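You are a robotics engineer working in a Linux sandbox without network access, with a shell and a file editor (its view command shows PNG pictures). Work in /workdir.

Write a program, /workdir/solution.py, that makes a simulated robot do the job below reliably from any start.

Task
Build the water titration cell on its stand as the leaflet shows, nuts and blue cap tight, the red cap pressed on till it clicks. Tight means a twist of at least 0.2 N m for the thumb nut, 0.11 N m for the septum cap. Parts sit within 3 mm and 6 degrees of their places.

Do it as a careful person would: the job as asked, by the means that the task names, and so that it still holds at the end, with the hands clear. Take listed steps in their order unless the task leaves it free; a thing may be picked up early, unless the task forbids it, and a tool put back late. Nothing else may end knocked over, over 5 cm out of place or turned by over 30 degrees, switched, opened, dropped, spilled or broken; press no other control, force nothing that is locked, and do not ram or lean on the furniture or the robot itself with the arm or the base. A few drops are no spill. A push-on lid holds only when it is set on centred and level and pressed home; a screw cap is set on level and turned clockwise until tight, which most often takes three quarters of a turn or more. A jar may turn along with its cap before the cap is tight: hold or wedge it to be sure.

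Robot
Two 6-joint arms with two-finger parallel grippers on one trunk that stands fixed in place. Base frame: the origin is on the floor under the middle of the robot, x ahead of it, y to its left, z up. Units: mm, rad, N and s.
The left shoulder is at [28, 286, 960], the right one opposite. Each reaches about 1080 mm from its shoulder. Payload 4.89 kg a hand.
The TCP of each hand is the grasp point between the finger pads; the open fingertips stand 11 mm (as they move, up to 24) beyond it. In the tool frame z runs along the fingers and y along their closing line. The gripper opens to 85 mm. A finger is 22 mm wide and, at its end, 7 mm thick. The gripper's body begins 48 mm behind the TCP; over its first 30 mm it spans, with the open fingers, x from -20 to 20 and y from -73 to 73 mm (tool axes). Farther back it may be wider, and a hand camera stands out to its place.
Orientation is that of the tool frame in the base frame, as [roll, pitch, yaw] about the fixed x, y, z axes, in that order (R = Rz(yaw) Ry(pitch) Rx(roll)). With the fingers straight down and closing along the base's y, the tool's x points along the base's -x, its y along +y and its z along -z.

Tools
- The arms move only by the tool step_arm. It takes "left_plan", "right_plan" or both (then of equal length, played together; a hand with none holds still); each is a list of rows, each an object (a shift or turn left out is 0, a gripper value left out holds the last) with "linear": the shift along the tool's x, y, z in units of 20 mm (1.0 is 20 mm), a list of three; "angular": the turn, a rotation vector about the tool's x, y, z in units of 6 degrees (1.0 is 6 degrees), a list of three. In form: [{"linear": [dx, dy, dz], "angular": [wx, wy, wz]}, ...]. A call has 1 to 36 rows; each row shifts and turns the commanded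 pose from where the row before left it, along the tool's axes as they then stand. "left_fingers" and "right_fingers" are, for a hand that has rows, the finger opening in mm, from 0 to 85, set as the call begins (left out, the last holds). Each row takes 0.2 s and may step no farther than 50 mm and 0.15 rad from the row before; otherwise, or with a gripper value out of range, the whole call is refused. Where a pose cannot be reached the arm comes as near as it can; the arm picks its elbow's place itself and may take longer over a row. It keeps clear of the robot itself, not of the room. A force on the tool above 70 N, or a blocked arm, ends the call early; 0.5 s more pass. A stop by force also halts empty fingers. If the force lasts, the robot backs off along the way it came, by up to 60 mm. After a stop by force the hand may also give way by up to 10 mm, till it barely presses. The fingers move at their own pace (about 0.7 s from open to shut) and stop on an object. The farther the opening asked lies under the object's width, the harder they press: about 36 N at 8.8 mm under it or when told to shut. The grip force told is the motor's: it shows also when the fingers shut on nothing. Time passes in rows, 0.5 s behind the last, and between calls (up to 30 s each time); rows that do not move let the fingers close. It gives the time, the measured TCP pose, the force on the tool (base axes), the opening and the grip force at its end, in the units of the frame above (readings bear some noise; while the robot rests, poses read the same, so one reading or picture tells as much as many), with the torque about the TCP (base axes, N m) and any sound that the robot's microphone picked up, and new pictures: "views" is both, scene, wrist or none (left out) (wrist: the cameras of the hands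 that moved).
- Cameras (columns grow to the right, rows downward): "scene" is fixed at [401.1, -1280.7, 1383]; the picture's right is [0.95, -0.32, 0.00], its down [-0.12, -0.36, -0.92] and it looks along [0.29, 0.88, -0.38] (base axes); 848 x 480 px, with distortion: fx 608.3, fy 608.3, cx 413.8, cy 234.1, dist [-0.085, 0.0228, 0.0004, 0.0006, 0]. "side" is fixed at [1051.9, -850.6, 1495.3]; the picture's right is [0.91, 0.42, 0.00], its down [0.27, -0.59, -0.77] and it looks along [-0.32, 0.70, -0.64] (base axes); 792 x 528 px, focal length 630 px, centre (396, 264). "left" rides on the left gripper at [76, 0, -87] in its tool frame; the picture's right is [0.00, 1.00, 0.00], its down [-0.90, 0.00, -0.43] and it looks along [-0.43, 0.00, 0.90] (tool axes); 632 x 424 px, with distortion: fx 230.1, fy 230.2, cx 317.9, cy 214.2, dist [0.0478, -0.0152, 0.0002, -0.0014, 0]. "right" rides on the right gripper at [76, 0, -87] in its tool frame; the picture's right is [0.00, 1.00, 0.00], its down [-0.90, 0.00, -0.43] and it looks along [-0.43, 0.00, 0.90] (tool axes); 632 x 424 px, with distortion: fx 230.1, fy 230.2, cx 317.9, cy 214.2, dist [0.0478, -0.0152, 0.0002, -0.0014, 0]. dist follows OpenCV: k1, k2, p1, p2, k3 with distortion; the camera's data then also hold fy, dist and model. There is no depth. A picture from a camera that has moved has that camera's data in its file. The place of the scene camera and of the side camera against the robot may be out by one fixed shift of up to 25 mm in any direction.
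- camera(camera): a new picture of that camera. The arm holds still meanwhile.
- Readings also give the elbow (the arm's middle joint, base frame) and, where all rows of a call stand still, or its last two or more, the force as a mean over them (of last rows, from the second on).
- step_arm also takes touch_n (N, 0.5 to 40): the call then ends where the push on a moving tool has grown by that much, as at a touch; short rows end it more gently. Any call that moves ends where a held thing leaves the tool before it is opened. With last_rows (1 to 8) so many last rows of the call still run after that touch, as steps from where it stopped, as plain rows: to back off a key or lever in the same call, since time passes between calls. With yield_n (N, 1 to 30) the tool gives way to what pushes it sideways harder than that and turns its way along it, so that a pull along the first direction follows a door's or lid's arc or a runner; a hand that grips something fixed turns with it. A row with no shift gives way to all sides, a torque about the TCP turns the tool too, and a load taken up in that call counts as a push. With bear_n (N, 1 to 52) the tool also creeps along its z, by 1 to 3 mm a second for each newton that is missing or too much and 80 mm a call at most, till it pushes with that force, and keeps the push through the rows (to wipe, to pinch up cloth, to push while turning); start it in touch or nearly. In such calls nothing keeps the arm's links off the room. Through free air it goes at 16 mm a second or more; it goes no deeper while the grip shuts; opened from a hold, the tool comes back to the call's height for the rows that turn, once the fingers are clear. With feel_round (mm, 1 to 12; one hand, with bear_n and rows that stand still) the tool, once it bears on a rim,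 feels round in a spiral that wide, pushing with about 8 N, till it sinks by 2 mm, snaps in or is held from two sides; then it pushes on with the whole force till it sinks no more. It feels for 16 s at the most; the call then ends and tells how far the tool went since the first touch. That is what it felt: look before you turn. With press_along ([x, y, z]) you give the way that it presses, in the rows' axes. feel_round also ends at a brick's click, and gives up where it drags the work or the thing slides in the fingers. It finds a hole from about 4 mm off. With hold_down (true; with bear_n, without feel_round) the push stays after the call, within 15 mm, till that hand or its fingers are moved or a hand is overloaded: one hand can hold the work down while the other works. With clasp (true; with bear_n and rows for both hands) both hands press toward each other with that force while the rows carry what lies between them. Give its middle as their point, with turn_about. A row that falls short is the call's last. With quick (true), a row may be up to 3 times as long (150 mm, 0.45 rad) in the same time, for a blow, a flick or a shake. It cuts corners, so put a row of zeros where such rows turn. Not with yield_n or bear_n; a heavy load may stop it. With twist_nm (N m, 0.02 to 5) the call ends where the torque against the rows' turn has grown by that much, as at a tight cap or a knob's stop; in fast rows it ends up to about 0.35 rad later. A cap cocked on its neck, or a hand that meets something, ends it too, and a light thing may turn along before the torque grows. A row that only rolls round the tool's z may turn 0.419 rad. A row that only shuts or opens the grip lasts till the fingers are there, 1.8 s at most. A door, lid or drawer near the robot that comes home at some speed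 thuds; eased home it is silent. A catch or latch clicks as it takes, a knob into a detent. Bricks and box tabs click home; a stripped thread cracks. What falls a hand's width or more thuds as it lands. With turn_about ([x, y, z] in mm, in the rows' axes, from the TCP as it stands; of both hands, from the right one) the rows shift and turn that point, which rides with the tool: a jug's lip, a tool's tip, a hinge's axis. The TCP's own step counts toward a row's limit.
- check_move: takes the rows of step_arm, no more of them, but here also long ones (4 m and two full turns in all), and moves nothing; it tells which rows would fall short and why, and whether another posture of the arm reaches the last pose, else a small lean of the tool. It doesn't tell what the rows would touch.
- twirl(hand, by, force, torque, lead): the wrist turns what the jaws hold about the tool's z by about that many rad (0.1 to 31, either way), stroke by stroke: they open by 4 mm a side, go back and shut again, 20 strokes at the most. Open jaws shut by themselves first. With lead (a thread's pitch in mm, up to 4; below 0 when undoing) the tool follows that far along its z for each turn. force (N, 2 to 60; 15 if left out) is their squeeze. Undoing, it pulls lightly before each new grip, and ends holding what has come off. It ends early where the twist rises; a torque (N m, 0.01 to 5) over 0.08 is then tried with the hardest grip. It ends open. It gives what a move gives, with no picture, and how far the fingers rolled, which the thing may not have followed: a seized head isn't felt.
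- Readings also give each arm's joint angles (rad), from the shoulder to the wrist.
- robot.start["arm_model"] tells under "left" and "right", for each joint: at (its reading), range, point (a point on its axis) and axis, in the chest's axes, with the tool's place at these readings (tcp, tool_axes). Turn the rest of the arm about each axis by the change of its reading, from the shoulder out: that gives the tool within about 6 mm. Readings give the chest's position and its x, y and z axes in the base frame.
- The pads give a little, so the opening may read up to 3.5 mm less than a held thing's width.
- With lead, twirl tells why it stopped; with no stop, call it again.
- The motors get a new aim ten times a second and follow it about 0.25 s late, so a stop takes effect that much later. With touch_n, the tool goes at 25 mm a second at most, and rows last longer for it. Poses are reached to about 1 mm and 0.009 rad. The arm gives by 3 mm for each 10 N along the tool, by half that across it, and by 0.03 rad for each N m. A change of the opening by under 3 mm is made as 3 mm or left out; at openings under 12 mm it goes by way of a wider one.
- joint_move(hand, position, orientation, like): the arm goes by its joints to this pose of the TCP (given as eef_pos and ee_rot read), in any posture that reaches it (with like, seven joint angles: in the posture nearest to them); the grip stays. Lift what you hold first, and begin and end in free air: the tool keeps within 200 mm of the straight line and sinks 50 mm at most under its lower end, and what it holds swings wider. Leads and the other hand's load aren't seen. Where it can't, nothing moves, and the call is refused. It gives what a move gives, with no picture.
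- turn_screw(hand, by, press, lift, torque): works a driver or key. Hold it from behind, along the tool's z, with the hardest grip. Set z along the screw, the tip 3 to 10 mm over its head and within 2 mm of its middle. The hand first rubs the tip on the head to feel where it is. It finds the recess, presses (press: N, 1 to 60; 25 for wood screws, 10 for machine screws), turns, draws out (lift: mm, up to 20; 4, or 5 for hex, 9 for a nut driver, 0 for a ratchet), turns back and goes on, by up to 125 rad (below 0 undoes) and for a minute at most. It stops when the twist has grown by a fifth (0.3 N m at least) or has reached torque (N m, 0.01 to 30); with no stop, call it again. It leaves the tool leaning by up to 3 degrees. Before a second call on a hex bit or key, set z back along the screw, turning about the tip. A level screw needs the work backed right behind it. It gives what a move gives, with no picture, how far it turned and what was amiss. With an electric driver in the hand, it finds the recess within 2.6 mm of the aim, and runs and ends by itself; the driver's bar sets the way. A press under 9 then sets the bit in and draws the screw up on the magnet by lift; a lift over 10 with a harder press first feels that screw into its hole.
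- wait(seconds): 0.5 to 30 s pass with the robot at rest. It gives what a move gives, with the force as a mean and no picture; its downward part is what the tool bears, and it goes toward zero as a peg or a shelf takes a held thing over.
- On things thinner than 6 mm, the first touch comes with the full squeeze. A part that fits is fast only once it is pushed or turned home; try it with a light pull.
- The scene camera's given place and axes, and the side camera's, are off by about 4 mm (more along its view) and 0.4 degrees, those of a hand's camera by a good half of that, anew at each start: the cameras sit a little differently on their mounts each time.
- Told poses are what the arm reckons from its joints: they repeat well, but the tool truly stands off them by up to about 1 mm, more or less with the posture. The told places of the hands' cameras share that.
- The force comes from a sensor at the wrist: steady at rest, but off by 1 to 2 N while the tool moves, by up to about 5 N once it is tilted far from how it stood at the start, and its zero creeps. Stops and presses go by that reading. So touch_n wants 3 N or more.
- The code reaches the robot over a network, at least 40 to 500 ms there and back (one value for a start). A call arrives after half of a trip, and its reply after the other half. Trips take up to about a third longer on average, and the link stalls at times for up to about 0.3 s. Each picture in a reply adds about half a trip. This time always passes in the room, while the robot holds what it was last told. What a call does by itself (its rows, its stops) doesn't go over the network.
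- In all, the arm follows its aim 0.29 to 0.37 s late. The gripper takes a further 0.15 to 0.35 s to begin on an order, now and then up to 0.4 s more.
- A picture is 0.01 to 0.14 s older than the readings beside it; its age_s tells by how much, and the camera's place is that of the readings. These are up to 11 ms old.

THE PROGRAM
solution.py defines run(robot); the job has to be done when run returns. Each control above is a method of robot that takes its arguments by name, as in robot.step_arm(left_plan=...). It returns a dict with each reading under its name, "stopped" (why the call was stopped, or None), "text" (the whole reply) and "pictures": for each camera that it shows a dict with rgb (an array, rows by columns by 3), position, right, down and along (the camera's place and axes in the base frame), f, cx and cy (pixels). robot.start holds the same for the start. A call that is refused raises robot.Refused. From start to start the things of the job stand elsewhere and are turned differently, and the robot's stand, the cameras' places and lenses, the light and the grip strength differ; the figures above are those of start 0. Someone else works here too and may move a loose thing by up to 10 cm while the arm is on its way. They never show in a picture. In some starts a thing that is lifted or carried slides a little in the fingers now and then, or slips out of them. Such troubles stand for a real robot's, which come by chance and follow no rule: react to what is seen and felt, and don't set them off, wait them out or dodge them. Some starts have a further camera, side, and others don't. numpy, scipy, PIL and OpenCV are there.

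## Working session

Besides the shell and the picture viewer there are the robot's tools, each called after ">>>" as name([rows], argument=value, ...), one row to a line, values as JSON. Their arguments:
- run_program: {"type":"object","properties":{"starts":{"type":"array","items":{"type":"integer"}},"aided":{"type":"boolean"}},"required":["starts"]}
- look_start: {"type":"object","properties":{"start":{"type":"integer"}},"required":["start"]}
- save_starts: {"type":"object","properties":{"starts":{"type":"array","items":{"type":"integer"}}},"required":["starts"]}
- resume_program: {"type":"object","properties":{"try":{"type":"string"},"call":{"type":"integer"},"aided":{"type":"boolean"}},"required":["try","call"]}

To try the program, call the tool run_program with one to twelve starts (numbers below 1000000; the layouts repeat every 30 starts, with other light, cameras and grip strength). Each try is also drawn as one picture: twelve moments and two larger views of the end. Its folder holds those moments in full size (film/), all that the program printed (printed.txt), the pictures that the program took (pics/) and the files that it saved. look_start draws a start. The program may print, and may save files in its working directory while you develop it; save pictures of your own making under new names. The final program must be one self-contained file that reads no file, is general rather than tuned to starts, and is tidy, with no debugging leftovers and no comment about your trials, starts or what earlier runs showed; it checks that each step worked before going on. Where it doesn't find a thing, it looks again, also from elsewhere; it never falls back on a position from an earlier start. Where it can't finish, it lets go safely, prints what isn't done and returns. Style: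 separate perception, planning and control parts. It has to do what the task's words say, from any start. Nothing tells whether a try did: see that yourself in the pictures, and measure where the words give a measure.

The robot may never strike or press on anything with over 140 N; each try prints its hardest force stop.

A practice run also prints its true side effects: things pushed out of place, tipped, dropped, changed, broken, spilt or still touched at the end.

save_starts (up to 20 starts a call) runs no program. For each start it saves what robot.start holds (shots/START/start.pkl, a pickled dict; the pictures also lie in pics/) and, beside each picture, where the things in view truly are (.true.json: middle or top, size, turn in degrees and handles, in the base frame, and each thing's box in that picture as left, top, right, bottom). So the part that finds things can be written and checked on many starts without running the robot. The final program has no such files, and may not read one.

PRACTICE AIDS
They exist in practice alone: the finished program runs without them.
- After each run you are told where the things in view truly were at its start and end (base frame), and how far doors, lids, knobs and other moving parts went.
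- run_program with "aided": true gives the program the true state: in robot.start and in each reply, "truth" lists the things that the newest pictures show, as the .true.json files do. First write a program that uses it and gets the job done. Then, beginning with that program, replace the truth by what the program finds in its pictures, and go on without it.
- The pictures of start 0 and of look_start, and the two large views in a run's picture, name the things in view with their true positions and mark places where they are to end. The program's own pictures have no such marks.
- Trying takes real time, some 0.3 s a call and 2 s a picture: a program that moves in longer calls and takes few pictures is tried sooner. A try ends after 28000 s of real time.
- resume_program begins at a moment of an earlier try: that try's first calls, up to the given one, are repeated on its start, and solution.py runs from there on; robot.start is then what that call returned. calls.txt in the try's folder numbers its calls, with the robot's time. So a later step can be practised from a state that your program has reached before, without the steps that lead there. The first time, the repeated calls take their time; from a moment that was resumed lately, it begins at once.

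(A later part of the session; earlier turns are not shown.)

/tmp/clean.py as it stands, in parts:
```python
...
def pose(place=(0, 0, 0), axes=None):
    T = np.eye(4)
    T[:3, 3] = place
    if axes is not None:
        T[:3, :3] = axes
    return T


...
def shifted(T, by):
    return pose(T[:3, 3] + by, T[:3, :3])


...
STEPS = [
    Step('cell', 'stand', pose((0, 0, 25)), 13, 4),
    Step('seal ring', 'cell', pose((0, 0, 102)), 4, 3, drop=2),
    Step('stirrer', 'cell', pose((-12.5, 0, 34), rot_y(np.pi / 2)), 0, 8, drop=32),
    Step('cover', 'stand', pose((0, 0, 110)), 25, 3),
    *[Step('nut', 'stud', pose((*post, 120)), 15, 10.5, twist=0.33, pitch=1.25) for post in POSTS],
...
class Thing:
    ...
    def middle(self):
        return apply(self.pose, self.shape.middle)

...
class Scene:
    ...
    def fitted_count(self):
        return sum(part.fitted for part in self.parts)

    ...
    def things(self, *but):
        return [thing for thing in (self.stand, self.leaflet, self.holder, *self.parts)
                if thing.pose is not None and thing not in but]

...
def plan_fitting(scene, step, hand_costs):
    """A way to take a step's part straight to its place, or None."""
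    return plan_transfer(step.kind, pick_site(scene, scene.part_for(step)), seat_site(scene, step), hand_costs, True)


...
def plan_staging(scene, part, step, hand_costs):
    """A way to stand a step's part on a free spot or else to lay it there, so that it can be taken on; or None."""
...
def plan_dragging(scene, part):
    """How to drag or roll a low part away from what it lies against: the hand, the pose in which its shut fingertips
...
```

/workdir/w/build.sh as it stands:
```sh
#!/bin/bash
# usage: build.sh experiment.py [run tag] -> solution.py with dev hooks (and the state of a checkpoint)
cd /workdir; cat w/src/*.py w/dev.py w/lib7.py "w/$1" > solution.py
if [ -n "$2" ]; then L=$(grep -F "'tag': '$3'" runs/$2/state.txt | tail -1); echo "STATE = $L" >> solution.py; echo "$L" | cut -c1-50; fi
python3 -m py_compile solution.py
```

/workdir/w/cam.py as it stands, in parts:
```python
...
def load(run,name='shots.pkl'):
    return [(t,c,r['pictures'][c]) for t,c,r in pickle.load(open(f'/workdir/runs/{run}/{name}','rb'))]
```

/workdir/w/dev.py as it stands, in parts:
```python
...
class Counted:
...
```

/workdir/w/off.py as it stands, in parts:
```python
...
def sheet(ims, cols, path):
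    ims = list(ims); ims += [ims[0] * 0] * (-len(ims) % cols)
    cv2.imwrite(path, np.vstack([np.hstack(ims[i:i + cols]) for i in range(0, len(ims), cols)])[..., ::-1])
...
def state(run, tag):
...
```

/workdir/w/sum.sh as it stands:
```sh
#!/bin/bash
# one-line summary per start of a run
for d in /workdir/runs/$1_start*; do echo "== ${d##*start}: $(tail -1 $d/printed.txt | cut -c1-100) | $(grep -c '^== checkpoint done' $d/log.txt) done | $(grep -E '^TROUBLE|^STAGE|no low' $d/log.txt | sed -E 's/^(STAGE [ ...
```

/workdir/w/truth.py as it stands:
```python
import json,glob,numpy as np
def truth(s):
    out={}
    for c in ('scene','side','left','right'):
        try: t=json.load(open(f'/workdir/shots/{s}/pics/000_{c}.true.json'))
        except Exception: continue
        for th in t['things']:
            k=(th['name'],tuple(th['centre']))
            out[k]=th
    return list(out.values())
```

```bash
cd /workdir/w; cat src/30_kin.py
```

```text
# ======================================================================================================
# Planning
# ======================================================================================================

SIDE = {'left': 1, 'right': -1}
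UPPER_ARM, FOREARM, WRIST_SIDE, WRIST_OUT, TOOL = 425.0, 392.0, 134.0, 100.0, 242.0
STRETCH = 812.0
WRIST_RANGE = 2.95
DOWN = np.diag([-1.0, 1.0, -1.0])


def shoulder(hand):
    return np.array([60.0, 420.0 * SIDE[hand], 960.0])


def flange(hand):
    return np.array([[-1, 0, 0], [0, 0, -SIDE[hand]], [0, -SIDE[hand], 0]])


def arm_plane(hand, T):
    """The arm's swing, the wrist's pitch and bend, and how far out and up the forearm has to reach."""
    wrist = T[:3, 3] - TOOL * T[:3, 2] - shoulder(hand)
    swing = np.arctan2(wrist[1], wrist[0]) + SIDE[hand] * np.arcsin(WRIST_SIDE / max(np.hypot(*wrist[:2]), 200))
    along, wrist = T[:3, 2] @ rot_z(swing), wrist @ rot_z(swing)
    pitch, bend = np.arctan2(-along[0], -along[2]), np.arccos(np.clip(-SIDE[hand] * along[1], -1, 1))
    return swing, pitch, bend, wrist[0] - WRIST_OUT * np.cos(pitch), wrist[2] + WRIST_OUT * np.sin(pitch)


def joints(hand, T, slack=0.0):
    """Swing, shoulder, elbow, pitch, bend and roll for a tool pose, or None if it is out of easy reach."""
    swing, pitch, bend, out, up = arm_plane(hand, T)
    span = np.hypot(out, up)
    rest = (rot_z(swing) @ rot_y(pitch) @ rot_x(SIDE[hand] * bend)).T @ T[:3, :3] @ flange(hand).T
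    roll = np.arctan2(rest[0, 2], rest[0, 0])
    play = 0.03 * slack
    easy = (span < STRETCH + slack and out > 230 - 20 * slack and SIDE[hand] * swing > -1.0 - play
            and -1.75 - play < pitch < 1.2 + play and abs(bend - np.pi / 2) < 1.15 + play
            and abs(roll) < WRIST_RANGE + play)
    if not easy:
        return None
    elbow = np.arccos(min((span ** 2 - UPPER_ARM ** 2 - FOREARM ** 2) / (2 * UPPER_ARM * FOREARM), 1))
    lift = np.arctan2(out, up) - np.arctan2(FOREARM * np.sin(elbow), UPPER_ARM + FOREARM * np.cos(elbow))
    return np.array([swing, lift, elbow, pitch, bend, roll])


def skeleton(hand, q):
    """The elbow, the forearm's end and the two wrist joints."""
    swing, lift, elbow, pitch = q[:4]
    a = np.array([UPPER_ARM * np.sin(lift), 0, UPPER_ARM * np.cos(lift)])
    b = a + (FOREARM * np.sin(lift + elbow), 0, FOREARM * np.cos(lift + elbow))
    c = b - (0, SIDE[hand] * WRIST_SIDE, 0)
    d = c + (WRIST_OUT * np.cos(pitch), 0, -WRIST_OUT * np.sin(pitch))
    return shoulder(hand) + np.array([a, b, c, d]) @ rot_z(swing).T


def tool_pose(hand, q):
    axes = rot_z(q[0]) @ rot_y(q[3]) @ rot_x(SIDE[hand] * q[4]) @ rot_y(q[5]) @ flange(hand)
    return pose(skeleton(hand, q)[3] + TOOL * axes[:, 2], axes)


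def arm_balls(hand, T):
    """Centres of balls, 62 mm in radius, that cover the forearm and the wrist."""
    q = joints(hand, T, slack=8)
    if q is None:
        return T[None, :3, 3] - TOOL * T[:3, 2]
    bones = skeleton(hand, q)
    return np.vstack([np.linspace(a, b, n) for a, b, n in zip(bones, bones[1:], (8, 3, 3))])


def spare_reach(hand, T):
    return STRETCH - np.hypot(*arm_plane(hand, T)[3:])


def within_reach(hand, T):
    """T, drawn back toward the shoulder as far as the arm needs."""
    for _ in range(3):
        swing, _, _, out, up = arm_plane(hand, T)
        over = out - np.sqrt(max((STRETCH - 1) ** 2 - up ** 2, 0))
        T = shifted(T, -rot_z(swing)[:, 0] * max(over, 0))
    return T


def between(A, B, step, angle):
    """Poses on the straight way from A (left out) to B."""
    spin = Rotation.from_matrix(B[:3, :3] @ A[:3, :3].T).as_rotvec()
    n = max(1, int(np.ceil(max(np.linalg.norm(B[:3, 3] - A[:3, 3]) / step, np.linalg.norm(spin) / angle))))
    return [pose(A[:3, 3] + (B[:3, 3] - A[:3, 3]) * k / n, Rotation.from_rotvec(spin * k / n).as_matrix() @ A[:3, :3])
            for k in range(1, n + 1)]


def by_joints(hand, A, B):
    """Poses on the way from A (left out) to B on which all joints turn evenly, or None."""
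    a, b = joints(hand, A, slack=4), joints(hand, B, slack=4)
    if a is None or b is None:
        return None
    fine = [tool_pose(hand, q) for q in np.linspace(a, b, 9)]
    longest = max(max(np.linalg.norm(s[:3]) / 42, np.linalg.norm(s[3:]) / 0.13)
                  for s in (untwist(inverse(P) @ Q) for P, Q in zip(fine, fine[1:])))
    return [tool_pose(hand, q) for q in np.linspace(a, b, int(8 * longest) + 2)[1:-1]] + [B]


class Room:
    """What a hand must keep clear of: the bench, and a cloud of points for each thing."""

    def __init__(self, clouds):
        self.clouds = [(cloud, cloud.min(0), cloud.max(0)) for cloud in clouds]

    def hand_gap(self, T, opening, within=16.0):
        """The hand's distance from the things, as far as it is under `within`."""
        frames, halves = hand_boxes(opening)
        frames = T @ frames
        spans = np.einsum('kij,kj->ki', np.abs(frames[:, :3, :3]), halves) + within
        lows, highs = frames[:, :3, 3] - spans, frames[:, :3, 3] + spans
        gap = within
        for cloud, low, high in self.clouds:
            for j in np.flatnonzero(((lows < high) & (highs > low)).all(1)):
                beyond = np.abs((cloud - frames[j, :3, 3]) @ frames[j, :3, :3]) - halves[j]
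                outside = np.maximum(beyond, 0)
                gap = min(gap, np.sqrt(np.einsum('ij,ij->i', outside, outside).min()))
        return gap

    def gap_of_points(self, points, radius, within=16.0):
        """The distance of balls round these points from the things."""
        gap = within
        for cloud, low, high in self.clouds:
            near = points[((points > low - radius - gap) & (points < high + radius + gap)).all(1)]
            if len(near):
                gap = min(gap, cdist(near, cloud).min() - radius)
        return gap

    def arm_gap(self, hand, T):
        balls = arm_balls(hand, T)
        return min(self.gap_of_points(balls, 62), balls[:, 2].min() - 62 - BENCH)

    def gap(self, hand, T, opening, load=None):
        """The least distance of arm, hand and load (points in the tool frame) from the things."""
        gap = min(self.hand_gap(T, opening), self.arm_gap(hand, T))
        return gap if load is None else min(gap, self.gap_of_points(apply(T, load), 2))


def lowest(T, opening, load=None):
    """The height above the bench of the lowest point of hand and load."""
    points = hand_corners(opening).reshape(-1, 3)
    return apply(T, points if load is None else np.vstack([points, load]))[:, 2].min() - BENCH


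def route(room, hand, start, goal, openings, load=None):
    """Poses that lead up from `start`, over everything and down to `goal`, or None.

    On the way, the jaws may go from one of their `openings` to the other.
    """
    wide, narrow = max(openings), min(openings)
    near = apart(start, goal) < 110 and np.linalg.norm(untwist(inverse(start) @ goal)[3:]) < 0.5
    ends = [min(room.gap(hand, T, wide, load) - 1.5, 12) for T in (start, goal)]
    heights = [lowest(T, narrow, load) for T in (start, goal)]

    def rise(T, by):
        return [within_reach(hand, P) for P in between(T, shifted(T, UP * by), 20, 1)] if by > 1 else []

    def clear(poses, margin, *openings):
        return all(room.gap(hand, T, opening, load) >= margin for opening in set(openings) for T in poses)

    for level in ([min(heights), max(heights)] if near else []) + list(range(125, 400, 30)):
        up, down = ([T] + rise(T, level - height) for T, height in zip((start, goal), heights))
        across = by_joints(hand, up[-1], down[-1])
        if across is None:
            continue
        across = [within_reach(hand, shifted(T, UP * max(0, level - lowest(T, narrow, load))))
                  for T in across[:-1]] + across[-1:]
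        dense = [T for A, B in zip([up[-1]] + across, across) for T in between(A, B, 22, 0.1)]
        if (clear(dense, max(min(ends), 2) if level < 125 else 12, wide, narrow)
                and clear(up[1:], ends[0], wide) and clear(down[1:], ends[1], wide)):
            return up[2:-1:2] + up[1:][-1:] + across + down[-3:0:-2] + down[:1] * (len(down) > 1)
    return None


def low_route(room, hand, start, goal, opening, load):
    """Like `route`, but slower, and no higher than the things under the way call for: a load should not fall far."""
    def at(T, level):
        return within_reach(hand, shifted(T, UP * (level - lowest(T, opening, load))))

    def needed(T):
        free = (level for level in range(28, 400, 12) if room.gap(hand, at(T, level), opening, load) > 14)
        return next(free, 388) + 12

    ends = [lowest(T, opening, load) for T in (start, goal)]
    way = by_joints(hand, at(start, max(ends[0], 40)), at(goal, max(ends[1], 40)))
    if way is None:
        return None
    way = [start] + [T for A, B in zip([at(start, max(ends[0], 40))] + way, way) for T in between(A, B, 20, 0.07)]
    levels = np.array([needed(T) for T in way], float)
    levels[[0, -1]] = np.maximum(levels[[0, -1]], ends)
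    rows_apart = np.abs(np.arange(len(way))[:, None] - np.arange(len(way)))
    across = [at(T, level) for T, level in zip(way, (levels - 20 * np.maximum(rows_apart - 1, 0)).max(1))]
    up, down = between(start, across[0], 20, 1), between(across[-1], goal, 20, 1)
    margins = [min(room.gap(hand, T, opening, load) - 1.5, 12) for T in (start, goal)]
    for poses, margin in ((up, margins[0]), (across, 12), (down, margins[1])):
        if any(room.gap(hand, T, opening, load) < margin or joints(hand, T, slack=6) is None for T in poses):
            return None
    return up + across[1:] + down


CAMERA = pose((76, 0, -87), np.array([[0, -0.9028, -0.4301], [1, 0, 0], [0, -0.4301, 0.9028]]))


def leaning(yaw, tilt):
    """Tool axes with level jaws: the fingers point down, and by `tilt` toward `yaw`, away from the camera."""
    return rot_z(yaw) @ rot_y(-tilt) @ DOWN


def bearing(hand, point):
    """The direction in which the arm reaches out to a point."""
    return arm_plane(hand, pose(point, DOWN))[0]


def resting(hand):
    return pose((400, 540 * SIDE[hand], 1100), leaning(0.6 * SIDE[hand], 0))


def resting_cloud(hand):
    """Points round a resting arm, which the other arm has to keep well away from."""
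    T = resting(hand)
    centres = np.vstack([arm_balls(hand, T), apply(T, np.outer(np.arange(-200, 1, 50), UP))])
    return (centres[:, None] + 135 * unit(np.array(list(itertools.product((-1, 0, 1), repeat=3))))).reshape(-1, 3)
```

```bash
cd /workdir/w; cat > exp23.py <<'EOF'

STOP_AFTER = 'nut'
TRIES = 2
_run = run
def run(robot): _run(Counted(robot))
EOF
./build.sh exp23.py; cat off.py
```

```text
"""offline helper: loads the real source + saved views"""
import glob, pickle, os, sys, time
sys.path.insert(0, '/workdir/w')
src = ''.join(open(f).read() for f in sorted(glob.glob('/workdir/w/src/*.py')))
open('/tmp/all_src.py', 'w').write(src)
def log(*a): print(*a)
def trace(*a): pass
def keep(*a): pass
def log_truth(*a): pass
def log_bar(*a): pass
exec(compile(src, '/tmp/all_src.py', 'exec'))
np.set_printoptions(precision=2, suppress=True, linewidth=200)
from truth import truth
def shots(run):
    out = []
    with open(f'/workdir/runs/{run}/views.pkl', 'rb') as f:
        while True:
            try: d = pickle.load(f)
            except EOFError: break
            d['picture']['rgb'] = cv2.imdecode(d['picture'].pop('png'), 1); out.append(d)
    return out
def view_of(d, cam=None):
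    if cam is None: cam = Camera(); cam.mount = d['mount'].copy(); cam.neutral = d.get('neutral')
    v = HandView(d['picture'], cam, d['tool'], d['opening'])
    v.hand, v.raw = d['hand'], d['picture']['rgb']
    return v
SURVEYS = {int(p.split('start')[-1]): os.path.basename(p) for p in sorted(glob.glob('/workdir/runs/01[23]_start*'))}
def draw(view, items, scale=2, crop=None, colour=(0, 255, 0), others=()):
    im = cv2.resize(view.raw, None, fx=scale, fy=scale, interpolation=cv2.INTER_CUBIC)
    for shape, T in items:
        p, _ = view.edges(shape, T, others)
        if len(p):
            for u in view.project(p):
                cv2.circle(im, tuple(np.round(((u + 0.5) * scale - 0.5)).astype(int)), 0 if scale < 4 else 1, colour, -1)
    if crop is not None:
        c = (view.project(crop[0]) + 0.5) * scale; r = crop[1] * scale
        im = cv2.getRectSubPix(im, (2 * r, 2 * r), (float(round(c[0])) - 0.5, float(round(c[1])) - 0.5))
    return im
def sheet(ims, cols, path):
    ims = list(ims); ims += [ims[0] * 0] * (-len(ims) % cols)
    cv2.imwrite(path, np.vstack([np.hstack(ims[i:i + cols]) for i in range(0, len(ims), cols)])[..., ::-1])
NAMES = {'titration cell': 'cell', 'cell stirrer': 'stirrer', 'seal ring': 'seal ring', 'cell cover': 'cover', 'septum': 'septum', 'electrode bush': 'bush', 'bored stopper': 'stopper',
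         'indicator electrode': 'indicator', 'drain tube': 'drain', 'generator electrode': 'generator', 'drying tube': 'drying tube', 'thumb nut': 'nut', 'septum cap': 'blue cap',
         'drying tube cap': 'red cap', 'electrode holder': 'holder'}
def true_poses(s):
    out = []
    for t in truth(s % 30):
        k = NAMES.get(t['name'])
        if not k: continue
        sh = SHAPES[k]; R = rot_z(t['yaw'] * DEG)
        if k == 'stirrer': R = R @ rot_y(np.pi / 2)
        elif t['tilt'] > 170: R = R @ rot_y(np.pi)
        elif t['tilt'] > 60: R = R @ rot_y(t['tilt'] * DEG)
        c = np.array(t['centre'], float)
        if t['tilt'] < 10 and k != 'stirrer': c[2] = (744 if k in ('drain', 'indicator') else 764 if k == 'septum' else 740) + sh.height / 2
        if k == 'stirrer': c[2] = 744.5
        out.append((k, pose(c - R @ sh.middle, R), t['tilt']))
    return out
ROUGH = pickle.load(open('/workdir/w/stand_rough.pkl', 'rb'))
def state(run, tag):
    L=[l for l in open(f'/workdir/runs/{run}/state.txt') if f"'tag': '{tag}'" in l][-1]
    def rich(x):
        if isinstance(x, dict): return np.array(x['nd']) if 'nd' in x else {k: rich(v) for k, v in x.items()}
        return [rich(v) for v in x] if isinstance(x, list) else x
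    st=rich(eval(L)); sc=Scene()
    for t,d in zip((sc.stand, sc.leaflet, sc.holder, *sc.parts), st['things']): t.__dict__.update(d)
    return sc
```

>>> run_program(starts=[690], aided=true)

```text
start 690: the program ran to its end; ended at 856 s after 402 calls; force stops 0; side effects: none; picture: runs/056_start690/film.png
truly, at the start (base frame, mm): titration cell middle [769.0, 54.0, 780.0], turned 117.0 degrees; cell stirrer middle [814.0, -247.0, 745.0], turned -116.0 degrees; seal ring middle [1048.0, 291.0, 744.0], turned 91.0 degrees; cell cover middle [736.0, 237.0, 752.0], turned 3.0 degrees; septum middle [865.0, -424.0, 771.0], turned -105.0 degrees; electrode bush middle [687.0, -181.0, 752.0], turned -177.0 degrees; bored stopper middle [793.0, -457.0, 751.0], turned 2.0 degrees; indicator electrode middle [917.0, -414.0, 794.0], turned -105.0 degrees; drain tube middle [904.0, -459.0, 788.0], turned -105.0 degrees; generator electrode middle [702.0, -257.0, 783.0], turned 89.0 degrees; drying tube middle [997.0, -81.0, 775.0], turned -42.0 degrees; thumb nut middle [876.0, -236.0, 747.0], turned 155.0 degrees; thumb nut middle [773.0, -177.0, 747.0], turned 141.0 degrees; septum cap middle [989.0, -218.0, 750.0], turned -38.0 degrees; drying tube cap middle [712.0, -110.0, 746.0], turned 175.0 degrees
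truly, at the end (base frame, mm): titration cell middle [870.0, -80.0, 806.0], turned 102.0 degrees; cell stirrer middle [870.0, -80.0, 775.0], turned -90.0 degrees; seal ring middle [871.0, -80.0, 846.0], turned 74.0 degrees; cell cover middle [870.0, -79.0, 862.0], turned -90.0 degrees; septum middle [864.0, -424.0, 771.0], turned -105.0 degrees; electrode bush middle [687.0, -181.0, 752.0], turned -177.0 degrees; bored stopper middle [793.0, -457.0, 751.0], turned 2.0 degrees; indicator electrode middle [916.0, -414.0, 794.0], turned -105.0 degrees; drain tube middle [903.0, -458.0, 788.0], turned -104.0 degrees; generator electrode middle [702.0, -257.0, 783.0], turned 89.0 degrees; drying tube middle [719.0, -559.0, 775.0], turned -87.0 degrees; thumb nut middle [900.0, -8.0, 868.0], turned -143.0 degrees; thumb nut middle [773.0, -177.0, 747.0], turned 141.0 degrees; septum cap middle [989.0, -218.0, 750.0], turned -38.0 degrees; drying tube cap middle [712.0, -110.0, 746.0], turned 175.0 degrees
Not done: nut, septum, blue cap, stopper, bush, drain, indicator, generator, drying tube, red cap.
```

```bash
cd /workdir/w; ./sum.sh 056; grep -n "PLAN\|TROUBLE\|locate nut\|STAGE" ../runs/056_start690/log.txt | cut -c1-220; cat > t72.py <<'EOF'
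from off import *
sc = state('056_start690', 'done3')
for t in sc.things(): print(t.kind, t.middle.round(), t.pose[2,2].round(2), t.fitted)
nut = sc['nut']; print('nut', nut.middle)
nut.pose = shifted(nut.pose, np.r_[np.array([951, -258]) - nut.middle[:2], 0])
step = STEPS[sc.fitted_count()]
hc = {'left': 0.7, 'right': 0}
print(step.kind, plan_fitting(sc, step, hc))
print('staging', plan_staging(sc, nut, step, hc))
print('drag', plan_dragging(sc, nut))
EOF
python3 t72.py
```

```text
== 690: Not done: nut, septum, blue cap, stopper, bush, drain, indicator, generator, drying tube, red cap. | 5 done | STAGE drying tube right;
36:   locate nut [(0.65, array([ 875., -236.,  748.]), 1.0), (0.61, array([ 773., -177.,  748.]), 1.0)]
37:   locate nut [(0.61, array([ 773., -177.,  748.]), 1.0), (0.24, array([ 773., -178.,  748.]), -1.0)]
41:STAGE drying tube right 3.1 [ 719.91 -559.89  740.  ] 1.0 1.0 [22, 22] 22
58:PLAN cell right 1.7 tilt [0, 0] hold [ 0.   48.3  86.58] 21.5
87:PLAN seal ring left 7.2 tilt [22, 22] hold [ -0.16 -51.3   30.17] 17.5
117:PLAN stirrer right 4.0 tilt [0, 0] hold [21.5  0.  12.5] 19
147:PLAN borrow right 5.2 tilt [9, 8]
218:PLAN cover right 4.5 tilt [15, 15] hold [-23.4   17.6   37.26] 40
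248:PLAN nut right 5.1 tilt [22, 22] hold [ 0.03  0.   29.21] 35.5
stand [870. -80. 808.] 1.0 False
leaflet [1078. -119.  740.] 0.44 False
holder [ 899. -385.  755.] 1.0 False
cover [870. -80. 862.] 1.0 True
cell [870. -80. 806.] 1.0 True
seal ring [870. -80. 846.] 1.0 True
generator [ 702. -258.  783.] 1.0 False
blue cap [ 989. -217.  750.] 1.0 False
red cap [ 712. -110.  746.] 1.0 False
indicator [ 917. -413.  794.] 1.0 False
drain [ 904. -458.  788.] 1.0 False
septum [ 864. -424.  771.] 1.0 False
stopper [ 792. -457.  751.] 1.0 False
drying tube [ 720. -560.  775.] 1.0 False
nut [ 875. -236.  748.] 1.0 False
nut [ 773. -177.  748.] 1.0 False
bush [ 686. -181.  752.] 1.0 False
stirrer [870. -80. 774.] 0.0 True
nut [ 875.05 -236.25  747.5 ]
nut Transfer(cost=np.float64(5.3264165692643175), hand='right', hold=array([[-0.93,  0.  ,  0.37,  0.03],
       [ 0.  ,  1.  ,  0.  ,  0.  ],
       [-0.37,  0.  , -0.93, 29.21],
       [ 0.  ,  0.  ,  0.  ,  1.  ]]), source=array([[   1.,    0.,    0.,  951.],
       [   0.,    1.,    0., -258.],
       [   0.,    0.,    1.,  740.],
       [   0.,    0.,    0.,    1.]]), target=array([[  0.26,  -0.97,   0.  , 899.72],
       [  0.97,   0.26,   0.  ,  -7.84],
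       [  0.  ,   0.  ,   1.  , 860.  ],
       [  0.  ,   0.  ,   0.  ,   1.  ]]), width=25.5, opening=35.5)
staging Transfer(cost=np.float64(1.8491235756702689), hand='right', hold=array([[-1.  ,  0.  ,  0.  ,  0.  ],
       [ 0.  ,  1.  ,  0.  ,  0.  ],
       [ 0.  ,  0.  , -1.  , 25.46],
       [ 0.  ,  0.  ,  0.  ,  1.  ]]), source=array([[   1.,    0.,    0.,  951.],
       [   0.,    1.,    0., -258.],
       [   0.,    0.,    1.,  740.],
       [   0.,    0.,    0.,    1.]]), target=array([[  0.87,  -0.5 ,   0.  , 689.69],
       [  0.5 ,   0.87,   0.  , 100.1 ],
       [  0.  ,   0.  ,   1.  , 740.  ],
       [  0.  ,   0.  ,   0.  ,   1.  ]]), width=25.5, opening=35.5)
drag ('right', array([[   0.71,   -0.71,    0.  ,  953.83],
       [  -0.71,   -0.71,    0.  , -260.83],
       [   0.  ,    0.  ,   -1.  ,  779.2 ],
       [   0.  ,    0.  ,    0.  ,    1.  ]]), array([-24.75,  24.75,   0.  ]))
```

```bash
cd /workdir; cat runs/055_start690/pics/281_right.json; echo; sed -n 155,203p runs/055_start690/calls.txt | tr '\n' ';'; ls runs/055_start690/pics/*.png | xargs -n1 basename | tr '\n' ' '; sed -n '/^class Camera/,/^class View/p;/^class HandView/,/^def /p' w/src/20_view.py; sed -n '/def look/,/^    def /p' w/src/40_arm.py
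```

```text
{"position": [882.6, -259.9, 921.2], "right": [0.0017, 1.0, 0.0035], "down": [0.902, -0.003, 0.4318], "along": [0.4318, 0.0024, -0.902], "f": 230.1, "cx": 317.9, "cy": 214.2, "fy": 230.2, "dist": [0.0478, -0.0152, 0.0002, -0.0014, 0], "model": "radial", "age_s": 0.051}
155 370.9 s camera;156 372.8 s step_arm;157 372.9 s camera;158 374.9 s step_arm;159 375.0 s camera;160 384.4 s step_arm;161 384.5 s camera;162 388.0 s step_arm;163 388.2 s camera;164 391.3 s step_arm;165 391.4 s camera;166 404.6 s step_arm;167 406.1 s step_arm;168 407.9 s step_arm;169 409.9 s step_arm;170 412.1 s step_arm;171 412.2 s camera;172 414.1 s step_arm;173 414.2 s camera;174 416.2 s step_arm;175 416.3 s camera;176 424.8 s step_arm;177 425.0 s camera;178 428.6 s step_arm;179 428.7 s camera;180 431.8 s step_arm;181 432.0 s camera;182 444.8 s step_arm;183 446.4 s step_arm;184 448.1 s step_arm;185 450.1 s step_arm;186 452.3 s step_arm;187 452.4 s camera;188 454.3 s step_arm;189 454.5 s camera;190 456.4 s step_arm;191 456.5 s camera;192 464.9 s step_arm;193 465.0 s camera;194 468.6 s step_arm;195 468.7 s camera;196 471.9 s step_arm;197 472.0 s camera;198 484.4 s step_arm;199 486.0 s step_arm;200 487.8 s step_arm;201 489.7 s step_arm;202 491.9 s step_arm;203 492.1 s camera;000_left.png 000_right.png 000_scene.png 000_side.png 004_right.png 008_left.png 011_left.png 013_left.png 016_left.png 020_right.png 023_right.png 025_right.png 028_right.png 031_right.png 049_right.png 057_right.png 066_right.png 070_left.png 078_left.png 087_left.png 091_right.png 101_right.png 113_right.png 115_right.png 122_right.png 127_right.png 134_right.png 142_right.png 155_right.png 164_right.png 178_right.png 180_right.png 185_right.png 187_right.png 190_right.png 192_right.png 194_right.png 196_right.png 203_right.png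 205_right.png 207_right.png 209_right.png 212_right.png 214_right.png 221_right.png 223_right.png 225_right.png 227_right.png 229_right.png 231_right.png 238_right.png 240_right.png 242_right.png 244_right.png 246_right.png 249_right.png 255_right.png 257_right.png 259_right.png 262_right.png 264_right.png 266_right.png 272_right.png 275_right.png 277_right.png 279_right.png 281_right.png 283_right.png class Camera:
    """What is learned about a camera: the correction of its told pose, and the bench's colour in it."""

    def __init__(self):
        self.mount = np.eye(4)
        self.neutral = None


class View:
class HandView(View):
    """A picture from a hand's camera, less the parts that the hand covers."""

    def __init__(self, picture, camera, tool, opening):
        self.tool, self.opening = tool, opening
        self.boxes = apply(tool, hand_corners(opening)[:12])
        super().__init__(picture, camera, self.boxes)

    def with_fingers(self):
        """The same picture with the fingertips left in, and their frame."""
        view = copy.copy(self)
        view.free = self.uncovered(self.boxes[4:])
        return view, self.tool @ pose(axes=rot_x(np.pi / 2))


def slant_field(rgb, floor):
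    def look(self):
        picture = self.robot.camera(camera=self.hand)['pictures'][self.hand]
        self.pose = camera_pose(picture) @ self.from_camera
        view = HandView(picture, self.camera, self.pose, self.opening)
        if self.pads is None:
            self.pads = calibrate_by_pads(view)
            view = HandView(picture, self.camera, self.pose, self.opening)
        keep(self, picture)
        return view
```

```bash
cd /workdir/w; sed -n '1,/^class Thing/p' src/25_find.py
```

```text
# Where a thing is searched by an outline rather than by its colour: the outline's level and the grid's cell.
OUTLINES = {'stand': (38, 2.5), 'holder': (30, 3), 'cover': (10, 3), 'cell': (77, 2), 'seal ring': (8, 2),
            'nut': (15, 1.5)}
USUAL_TILT = {'stopper': 180, 'bush': 180, 'drying tube': 90, 'stirrer': 90}  # at most, for a part that has not fallen
IN_HOLDER = {'septum': (46, -24, 24), 'drain': (69, 24, 4), 'indicator': (23, 24, 4)}
LYING_TILTS = {'stopper': (74, 90), 'bush': (76, 90), 'septum': (60, 90),
               'generator': (87,), 'drain': (87,), 'indicator': (87,)}
LYING = (5, 5, 0.1, 0.05, 0.05, 0.25)
PERCHED = (5, 5, 4, 0.25, 0.25, 0.25)
LEANING = (5, 5, 0, 0.04, 0.04, 0)


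def is_round(kind):
    return kind not in ('stand', 'leaflet', 'holder', 'cover')


def is_lying(T):
    return abs(T[2, 2]) < 0.7


def is_slanted(T):
    return abs(T[2, 2]) < 0.97


def is_in_holder(kind, T):
    return kind in IN_HOLDER and T[2, 2] > 0.98 and abs(T[2, 3] - BENCH - IN_HOLDER[kind][2]) < 2


def resting_doubt(thing):
    """The doubt about the pose of a thing at rest."""
    if thing.perched:
        return PERCHED
    if is_lying(thing.pose):
        return LYING
    return LEANING if thing.kind in RODS else ON_BENCH if is_round(thing.kind) else FLAT


def on_bench(shape, axes):
    """The pose in which a shape with these axes touches the bench, with its middle above the origin."""
    return pose(-axes @ shape.middle * (1, 1, 0) + UP * (BENCH - (shape.cloud @ axes[2]).min()), axes)


def postures(kind):
    """The ways in which a part may rest: for each, its poses at the origin and the doubt about them."""
    shape = SHAPES[kind]
    if kind in IN_HOLDER:
        yield [pose(UP * (BENCH + IN_HOLDER[kind][2]))], LEANING if kind in RODS else ON_BENCH
    if kind not in CANNOT_STAND:
        yield [on_bench(shape, np.eye(3))], ON_BENCH
        yield [on_bench(shape, rot_x(np.pi))], ON_BENCH
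    yaws = np.arange(0, 360, 20 if shape.height < 50 else 8) * DEG
    for tilt in LYING_TILTS.get(kind, (90,)):
        yield [on_bench(shape, rot_z(yaw) @ rot_y(tilt * DEG)) for yaw in yaws], LYING


def reversed_pose(shape, T):
    """The pose of a part that rests in the same place, the other way round."""
    if is_lying(T):
        return turned(T, rot_z(np.pi), apply(T, shape.paint.mean(0)))
    return turned(T, rot_x(np.pi), apply(T, shape.middle))


def settled(shape, poses, views, doubt, others):
    """The best fit near these poses."""
    shifts = level_shifts(10.5 if is_lying(poses[0]) and shape.height > 50 else 4.5, 1.5)
    _, T = best_of(shape, poses, views, shifts, others)
    return refine(shape, T, views, doubt, reaches=(3, 2, 1.5), others=others)


def chart_for(area, cell, others, perched):
    """A chart of an area, and where on it a thing may be: on the free bench, or else perched on a wide thing."""
    chart = Chart(*area, cell)
    wide = [perched and 20 < shape.radius < 200 for shape, _ in others]
    possible = chart.vacant(itertools.compress(others, np.logical_not(wide)))
    if perched:
        chart.drape(itertools.compress(others, wide))
        possible &= chart.points[..., 2] > BENCH + 1
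    return chart, possible


def guesses_by_outline(kind, views, area, others, perched):
    """Likely places of a thing in an area of the bench: for each, some poses to try and the doubt about them."""
    level, cell = OUTLINES[kind]
    chart, possible = chart_for(area, cell, others, perched)
    yaws = [0.0] if is_round(kind) or kind == 'stand' else np.arange(0, 360, 4) * DEG
    score, yaw = chart.outlines(views, *SHAPES[kind].outline(level), yaws)
    for k in chart.peaks(score * possible, 10 if kind == 'nut' else 4, 0.1):
        turns = {'stand': np.arange(-175, 0, 4) * DEG, 'holder': (yaw[k], yaw[k] + np.pi)}.get(kind, [yaw[k]])
        yield [pose(chart.points[k], rot_z(a)) for a in turns], ON_BENCH if is_round(kind) else FLAT
        if kind == 'nut':
            yield [pose(chart.points[k] + UP * level, rot_x(np.pi))], ON_BENCH


def guesses_by_colour(kind, views, area, others, perched):
    shape = SHAPES[kind]
    chart, possible = chart_for(area, 2.5, others, perched)
    for poses, doubt in postures(kind):
        spots = [apply(T, shape.paint.mean(0)) for T in poses]
        level = spots[0][2] - BENCH
        in_holder = level > 30 and kind in IN_HOLDER and not perched
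        colour = 'edgy' if shape.colour == 'metal' else shape.colour
        score = chart.blobs(views, colour, level, shape.radius) * (1 if in_holder else possible)
        for k in chart.peaks(score, 5 if shape.colour in HUES else 14, 0.05):
            yield [shifted(T, chart.points[k] - (spot[0], spot[1], BENCH)) for T, spot in zip(poses, spots)], doubt


def guesses_in_holder(kind, views, area, others, perched):
    for shape, T in others:
        if shape is SHAPES['holder'] and not perched:
            yield [T @ pose(IN_HOLDER[kind])], LEANING if kind in RODS else ON_BENCH


def guesses_in_cell(kind, views, area, others, perched):
    """A rod that fell into the cell stands on its floor, with its head against the wall."""
    length = SHAPES[kind].height
    tips = np.vstack([shifts_within(12, 11), 22 * circle(12)]) + UP * 6
    for cell in [T for shape, T in others if shape is SHAPES['cell'] and perched]:
        for heads in np.split(42 * circle(36), 12):
            leans = [(tip, (head - tip) * (1, 1, 0)) for head in heads for tip in tips]
            yield [cell @ pose(tip, turn(unit(np.cross(UP, lean)), np.arcsin(np.linalg.norm(lean) / length)))
                   for tip, lean in leans], PERCHED


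def overlaps(shape, T, others):
    """Whether a small part at T would stick in another small one that is loose."""
    middle = apply(T, shape.middle)[None]
    return any(cdist(middle, apply(P, other.cloud)).min() < 0.7 * min(shape.radius, shape.height / 2)
               for other, P in others if shape.small and other.small and P[2, 3] < BENCH + 50)


def nearest_views(views, point, count=3):
    """The closest of the views that show a point."""
    showing = [view for view in views if view.shows(view.project(point + circle(6) * 12)).sum() > 3]
    return sorted(showing, key=lambda view: np.linalg.norm(view.eye - point))[:count]


def search(kind, views, area, others=(), fallen=False, hints=()):
    """The poses of what looks like this thing in an area of the bench, the likeliest first, with their likeness.

    A part that may have fallen is also looked for on top of the others. `hints` are further poses to try.
    """
    shape, guesses, found = SHAPES[kind], [], []
    for T in hints:
        on_top = apply(T, shape.cloud)[:, 2].min() > BENCH + 2
        guesses.append(([T], PERCHED if on_top else LYING if is_lying(T) else ON_BENCH))
    for perched in (False, True) if fallen else (False,):
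        for guess in ([guesses_by_outline] * (kind in OUTLINES) + [guesses_by_colour] * shape.small
                      + [guesses_in_holder] * (kind in IN_HOLDER) + [guesses_in_cell] * (kind == 'drain')):
            guesses += [(poses, PERCHED if perched else doubt)
                        for poses, doubt in guess(kind, views, area, others, perched)]
    for poses, doubt in guesses:
        near = nearest_views(views, apply(poses[0], shape.middle), 4)
        if near:
            T = settled(shape, poses, near, doubt, others)
            match = likeness(shape, T, near, others)
            if is_lying(T) and match > 0.15:
                rival = settled(shape, [reversed_pose(shape, T)], near, doubt, others)
                if clearer(shape, T, rival, near, others) > 0:
                    T, match = rival, likeness(shape, rival, near, others)
            if fallen and match > 0.2 and shape.colour in ('metal', 'white'):
                match -= 0.4 * max(shows_through(shape, T, near, others), 0)
            unusual = not fallen and angle_between(T[:3, 2], UP) / DEG > USUAL_TILT.get(kind, 0) + 30
            if not overlaps(shape, T, others):
                found.append((match - 0.12 * unusual - 0.04 * (doubt is PERCHED), T))
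    return sorted(found, key=lambda item: -item[0])


def find_closely(thing, expected, view, others):
    """The pose of a thing in one close picture, and whether it rests in another way than expected."""
    shape, doubt = thing.shape, resting_doubt(thing)
    seen = refine(shape, expected, [view], doubt, others=others)
    reversible = shape.small and thing.kind not in CANNOT_STAND and not is_in_holder(thing.kind, seen)
    rivals = [[reversed_pose(shape, seen)]] * reversible
    if is_lying(seen):
        centre = apply(seen, shape.paint.mean(0))
        rivals.append([turned(seen, rot_z(a * DEG), centre) for a in range(30, 331, 15) if abs(a - 180) > 20])
    for poses in rivals:
        rival = settled(shape, poses, [view], doubt, others)
        off = [np.linalg.norm(apply(T, shape.middle) - apply(expected, shape.middle)) for T in (seen, rival)]
        needed = 0.045 if is_lying(seen) else 0.025 + 0.012 * np.clip(off[1] - off[0], 0, 7)
        log('   rival', round(clearer(shape, seen, rival, [view], others), 2), np.round(off, 1))
        if clearer(shape, seen, rival, [view], others) > needed:
            return rival, True
    return seen, False


def find_leaflet(views, stand):
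    """The leaflet leans behind the stand."""
    shape, axes = SHAPES['leaflet'], stand[:3, :3]
    poses = [stand @ pose((0, 220, 0), rot_z(yaw * DEG) @ rot_x(64 * DEG)) for yaw in range(-14, 15, 2)]
    views = nearest_views(views, apply(stand, (0, 200, 0)), 4)
    T = best_of(shape, poses, views, np.outer(np.arange(-60, 61, 2), axes[:, 1]))[1]
    T = best_of(shape, [T], views, np.outer(np.arange(-160, 161, 2), T[:3, 0]))[1]
    return refine(shape, T, views, FLAT)


def calibrate_by_pads(view):
    """Corrects a hand camera's mount by where the finger pads appear. Returns the pads as an item to fit."""
    pads, (view, frame) = pad_shape(view.opening), view.with_fingers()
    shifts = np.array(list(itertools.product(np.arange(-9, 9.1, 0.75), repeat=3)))[::2]
    shift = best_of(pads, [frame], [view], shifts)[1][:3, 3] - frame[:3, 3]
    view.camera.mount = view.camera.mount @ pose(-shift @ view.frame[:3, :3])
    item = (pads, frame, [view], np.zeros(6))
    fit([item], (3, 2, 1.5), camera=view.camera)
    return item


def find_in_hand(shape, T, view):
    """The pose of a held, upright part that is expected at T. It may have slid or swung.

    One picture hardly tells how far off a part is, so a slide has to show across the line of sight, and clearly.
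    """
    view, frame = view.with_fingers()
    fingers = [(pad_shape(view.opening, 13), frame)]
    axes = np.column_stack([unit(np.cross(view.tool[:3, 1], UP)), view.tool[:3, 1], UP])
    pivot = apply(view.tool, (0, 0, finger_tip(view.opening) - 6))
    wide, lean = shape.radius > 30, 0.03 * (shape.extent > 30)
    swings = [turned(T, turn(axes[:, 1], a * DEG), pivot) for a in range(-15, 16, 3)]
    swings += [turned(T, rot_z(a * DEG), pivot) for a in range(-16, 17, 2) if wide]
    slides = np.array([axes @ (x, 0, z) for x in range(-8, 9) for z in range(-10, 3)])
    sight = unit(apply(T, shape.middle) - view.eye)
    slides = slides[np.abs(slides @ sight) < 1.5 + 1.4 * np.linalg.norm(np.cross(slides, sight), axis=1)]
    doubt = (1, 0.5, 1 * wide, lean, lean, lean)
    tries = [refine(shape, start, [view], doubt, others=fingers, axes=axes, reaches=(4, 2.5, 1.5, 1.5))
             for start in (T, best_of(shape, swings, [view], slides, fingers)[1])]
    scores = [likeness(shape, P, [view], fingers) for P in tries]
    log('   in hand', [((apply(P, shape.middle) - apply(T, shape.middle)) @ axes).round(1) for P in tries], [(untwist(P @ inverse(T))[3:] @ axes / DEG).round(1) for P in tries], np.round(scores, 2))
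    log_truth(shape, T, axes)
    return tries[int(scores[1] > scores[0] + (0.06 if wide else 0.26))]


def find_tip_and_bore(shape, T, place, step, view):
    """The pose of a held rod, which may have swung between the pads, and its place.

    They are told by its round tip and by the bore, which are lighter and darker than the face round the bore.
    A tip that does not show against that face is taken to have swung away from the camera.
    """
    radius, mouth, across = shape.pieces[0].outer, apply(place, UP * step.entry), view.tool[:3, 1]
    T = shifted(T, across * (across @ (view.tool - T)[:3, 3]))
    tip, pivot = apply(T, UP * radius), apply(view.tool, (0, 0, finger_tip(view.opening) - 6))
    across = across * np.sign(np.cross(UP, across) @ (view.eye - tip))
    toward, light = np.cross(UP, across), view.rgb.min(2)
    face = np.median(view.read(light, view.project(mouth + 7 * circle(16))))

    def on_face(points):
        sight = points - view.eye
        landing = view.eye + sight * (mouth[2] - view.eye[2]) / sight[..., 2:]
        return np.linalg.norm(landing - mouth, axis=-1) < SHAPES[step.host].radius - 1.8

    def strongest_rim(image, centre, reach, outward, radius, behind=()):
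        grid = itertools.product(*(np.arange(-r, r, 0.15) for r in reach))
        shifts = np.array([x * toward + y * across for x, y in grid])
        rim = [(np.cos(a) * outward + np.sin(a) * across, 0) for a in np.linspace(-1.4, 1.4, 11)]
        normals, back = map(np.array, zip(*rim, *itertools.product((across, -across), behind)))
        inner, outer = (centre + shifts[:, None] + r * normals - np.outer(back, outward)
                        for r in (radius - 0.9, radius + 0.9))
        drop = view.read(image, view.project(inner)) - view.read(image, view.project(outer))
        contrast = (drop * on_face(inner)).mean(1)
        log('   rim', (shifts[contrast.argmax()] @ np.column_stack([toward, across])).round(1), round(contrast.max()), round(face))
        return shifts[contrast.argmax()], contrast.max() > 14

    bore, seen = strongest_rim(-np.minimum(light, face), mouth, (2.5, 2.5), toward, radius + 0.5)
    place, mouth = shifted(place, bore * seen), mouth + bore * seen
    outward = np.cross(across, unit(tip - view.eye))
    off, seen = strongest_rim(np.clip(light, face, face + 90), tip, (12, 4.5), outward, radius, (2, 4))
    off = off if seen else -5 * toward
    T = turned(T, turn(across, off @ toward / np.linalg.norm(tip - pivot)), pivot)
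    return shifted(T, off @ across * across), place


def find_place(scene, step, view):
    """A step's place, measured first by the stand or the cover and then by what the part goes on."""
    base = scene['cover'] if scene['cover'].fitted else scene.stand
    marks = [(base.shape, base.pose, FLAT, scene.others(base))]
    if step.host == 'stud':
        stud = scene.stand.pose @ pose((*step.place[:2, 3], 110))
        marks.append((SHAPES['stud'], stud, ON_BENCH, scene.others(scene.stand)))
    elif step.host not in (base.kind, 'cell'):
        host = scene[step.host]
        marks.append((host.shape, host.pose, ON_BENCH, scene.others(host)))
    correction = np.eye(4)
    for (shape, T, doubt, others), reaches in zip(marks, ((5, 3, 2, 1.5), (3, 2, 1.5))):
        found = refine(shape, correction @ T, [view], doubt, others=others, reaches=reaches)
        match = edge_match(shape, found, [view], others=others)
        if shape is SHAPES['cover']:
            rival = settled(shape, [T], [view], doubt, others)
            found = rival if edge_match(shape, rival, [view], others=others) > match + 0.05 else found
        if match > 0.25:
            correction = found @ inverse(T)
        log('   mark', ((correction @ scene.stand.pose @ step.place)[:2, 3] - (scene.stand.pose @ step.place)[:2, 3]), round(heading(found @ inverse(T)) / DEG, 2), round(match, 2))
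    return correction @ scene.place_of(step)


def find_stirrer(place, view):
    """The pose of the stirrer anywhere on the cell's floor. It is redder than the glass, unless it glares.

    Its turn is told best by its edges and its shading, which all run along it in any light.
    """
    shape, (red, green, _) = SHAPES['stirrer'], view.rgb.transpose(2, 0, 1)
    floor = np.median(view.read(green, view.project(apply(place, shape.middle) + shifts_within(20, 2))))
    redness = np.float32(np.log((red + 8) / (green + 8)) + 0.07 * ramp(green - max(225, floor + 15), 0, 25))
    rim, tangents = Slab(rounded_outline(*itertools.product((-9.7, 9.7), (-2.1, 2.1), [2.5])), 0, 0).rim(0.8)
    patch = np.stack(np.meshgrid(np.arange(-9, 9.1, 0.5), np.arange(-6.5, 6.6, 0.25), 0), -1)[:, :, 0]

    def level(T):
        return pose(apply(T, shape.middle), rot_z(np.arctan2(T[1, 2], T[0, 2])))

    def standing_out(T, shifts):
        outlines = (apply(level(T), rim + by * np.cross(UP, tangents)) + shifts[:, None] for by in (1.3, -1.3))
        inner, outer = (view.read(redness, view.project(outline)) for outline in outlines)
        return np.clip(inner - outer, -0.08, 0.08).mean(1)

    def streakiness(T):
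        profile = view.read(view.rgb, view.project(apply(level(T), patch))).mean(1)
        return ((profile[3:] - profile[:-3]) ** 2).sum()

    def turns(T, limit, step):
        return [turned(T, rot_z(a * DEG), apply(T, shape.middle)) for a in np.arange(-limit, limit + 0.1, step)]

    def best(poses, shifts):
        k, j = np.divmod(np.argmax([standing_out(T, shifts) for T in poses]), len(shifts))
        return shifted(poses[k], shifts[j])

    T = best(turns(place, 90, 10), shifts_within(19.5, 1.5))
    T = best(turns(T, 10, 2), shifts_within(2.5, 0.5))
    for _ in range(2):
        T = best([max(turns(T, 10, 0.25), key=streakiness)], shifts_within(1, 0.15))
    return T


def find_at(scene, part, place, view):
    """The pose of a part that was let go at a place, and its likeness. The seal ring may ride on the cell's lip."""
    shape, others = part.shape, scene.others(part)
    if part.kind == 'stirrer':
        tries = [find_stirrer(place, view)]
    else:
        lifts, doubt = ((0, 2, 4), FREE) if part.kind == 'seal ring' else ((0,), resting_doubt(part))
        tries = [best_of(shape, [shifted(place, UP * z)], [view], shifts_within(4.5, 1.5), others)[1] for z in lifts]
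        tries = [refine(shape, T, [view], doubt, others=others, reaches=(3, 2, 1.5, 1.5)) for T in tries]
    return max(((T, likeness(shape, T, [view], others)) for T in tries), key=lambda found: found[1])


def find_hole(scene, rod, view):
    """How far a rod's hole in the holder lies from where its tip was thought to stand."""
    holder = scene.holder
    T = refine(holder.shape, holder.pose, [view], FLAT, others=scene.others(holder))
    return np.clip(apply(T, IN_HOLDER[rod.kind]) - rod.taken.source[:3, 3], -4, 4) * (1, 1, 0)


class Thing:
```

```bash
cd /workdir/w; sed -n '/^class View/,/^class HandView/p' src/20_view.py | head -70; sed -n '/^class Arm/,/def play/p' src/40_arm.py; cat > t73.py <<'EOF'
from off import *
import json
D = '/workdir/runs/055_start690/pics/'
def pic(n):
    d = json.load(open(D + f'{n:03d}_right.json')); d['rgb'] = cv2.imread(D + f'{n:03d}_right.png')[..., ::-1].copy(); return d
sheet([pic(n)['rgb'] for n in (164, 178, 180, 185, 187, 190, 192, 194, 196)], 3, 'a.png')
EOF
python3 t73.py
```

```text
class View:
    """One picture, less the parts that the boxes in `masked` cover."""

    def __init__(self, picture, camera, masked=()):
        self.told = camera_pose(picture)
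        self.camera = camera
        self.focal = np.array([picture['f'], picture.get('fy', picture['f'])])
        self.centre = np.array([picture['cx'], picture['cy']])
        self.dist = np.array(picture.get('dist', np.zeros(5)), float)
        raw = picture['rgb'].astype(np.float32)
        grain = 1.5 * np.median(np.abs(raw - cv2.blur(raw, (3, 3))))
        self.rgb = cv2.GaussianBlur(raw, (0, 0), 0.7 + 0.08 * min(grain, 6))
        self.floor = 1.5 + 0.25 * grain
        self.slant = slant_field(self.rgb, self.floor)
        self.free = self.uncovered(masked)
        self.clipped = np.float32(self.rgb.max(2) > 250)
        self.glare = np.float32(cv2.erode(self.rgb.min(2), None) > 250)
        if camera.neutral is None:
            camera.neutral = np.median(self.rgb[self.free > 0], axis=0)
        self.tints = {}

    def uncovered(self, boxes):
        free = np.zeros(self.rgb.shape[:2], np.uint8)
        free[4:-4, 4:-4] = 1
        for corners in boxes:
            outline = cv2.convexHull(np.round(self.project(corners)).astype(np.int32))
            cv2.fillConvexPoly(free, outline, 0)
            cv2.polylines(free, [outline], True, 0, 3)
        return free

    def tint(self, colour):
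        """How much each pixel has this colour (0 to 1). Black and white are judged against their surroundings;
        'edgy' stands for any edge.
        """
        if colour == 'edgy':
            return np.hypot(self.slant[..., 0], self.slant[..., 1])
        if colour not in self.tints:
            r, g, b = np.log((self.rgb + 8) / (self.camera.neutral + 8)).transpose(2, 0, 1)
            hue = (r - g) / 2 ** 0.5 + 1j * (r + g - 2 * b) / 6 ** 0.5
            if colour in HUES:
                angle, spread, chroma = HUES[colour]
                off = np.angle(hue * np.exp(-1j * angle * DEG)) / (spread * DEG)
                tint = np.exp(-off ** 4) * ramp(np.abs(hue), 0.4 * chroma, chroma)
            else:
                light = self.rgb.mean(2)
                wide, close = (cv2.resize(cv2.medianBlur(light[::4, ::4].astype(np.uint8), size), light.shape[::-1])
                               for size in (29, 9))
                contrast = np.log((light + 8) / (8.0 + (np.minimum(wide, close) if colour == 'white' else wide)))
                low, high = {'black': (-0.1, -0.45), 'white': (0.1, 0.35), 'metal': (-0.5, -0.1)}[colour]
                tint = ramp(contrast, low, high) * ramp(np.abs(hue), 0.3, 0.2)
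            self.tints[colour] = tint.astype(np.float32)
        return self.tints[colour]

    @property
    def frame(self):
        return self.told @ self.camera.mount

    @property
    def eye(self):
        return self.frame[:3, 3]

    def project(self, points):
        frame = self.frame
        p = (points - frame[:3, 3]) @ frame[:3, :3]
        depth = np.maximum(p[..., 2], 1e-2)
        x, y = np.clip(p[..., 0] / depth, -4, 4), np.clip(p[..., 1] / depth, -4, 4)
        k1, k2, p1, p2, k3 = self.dist
        r2 = np.minimum(x * x + y * y, 3.0)
        gain = 1 + r2 * (k1 + r2 * (k2 + r2 * k3))
        return np.stack([x * gain + 2 * p1 * x * y + p2 * (r2 + 2 * x * x),
class Arm:
    """One arm with its gripper and camera. `aim` follows the pose that the robot was last told."""

    GIVE = np.array([0.2, 0.2, 0.35])  # mm per N along the tool's axes

    def __init__(self, robot, hand):
        self.robot, self.hand = robot, hand
        self.camera, self.pads = Camera(), None
        self.take(robot.start)
        self.aim = self.pose
        self.from_camera = inverse(camera_pose(robot.start['pictures'][hand])) @ self.pose
        self.clicked = False

    def take(self, reply):
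        self.reply = reply
        self.pose = pose(reply[self.hand + '_eef_pos'],
                         Rotation.from_euler('xyz', reply[self.hand + '_ee_rot']).as_matrix())
        self.opening = reply[self.hand + '_grip_width']
        self.force = np.array(reply.get(self.hand + '_mean force', reply[self.hand + '_wrist_force']), float)
        self.torque = np.array(reply[self.hand + '_torque'], float)

    def play(self, poses, still=0, fingers=None, **options):
```

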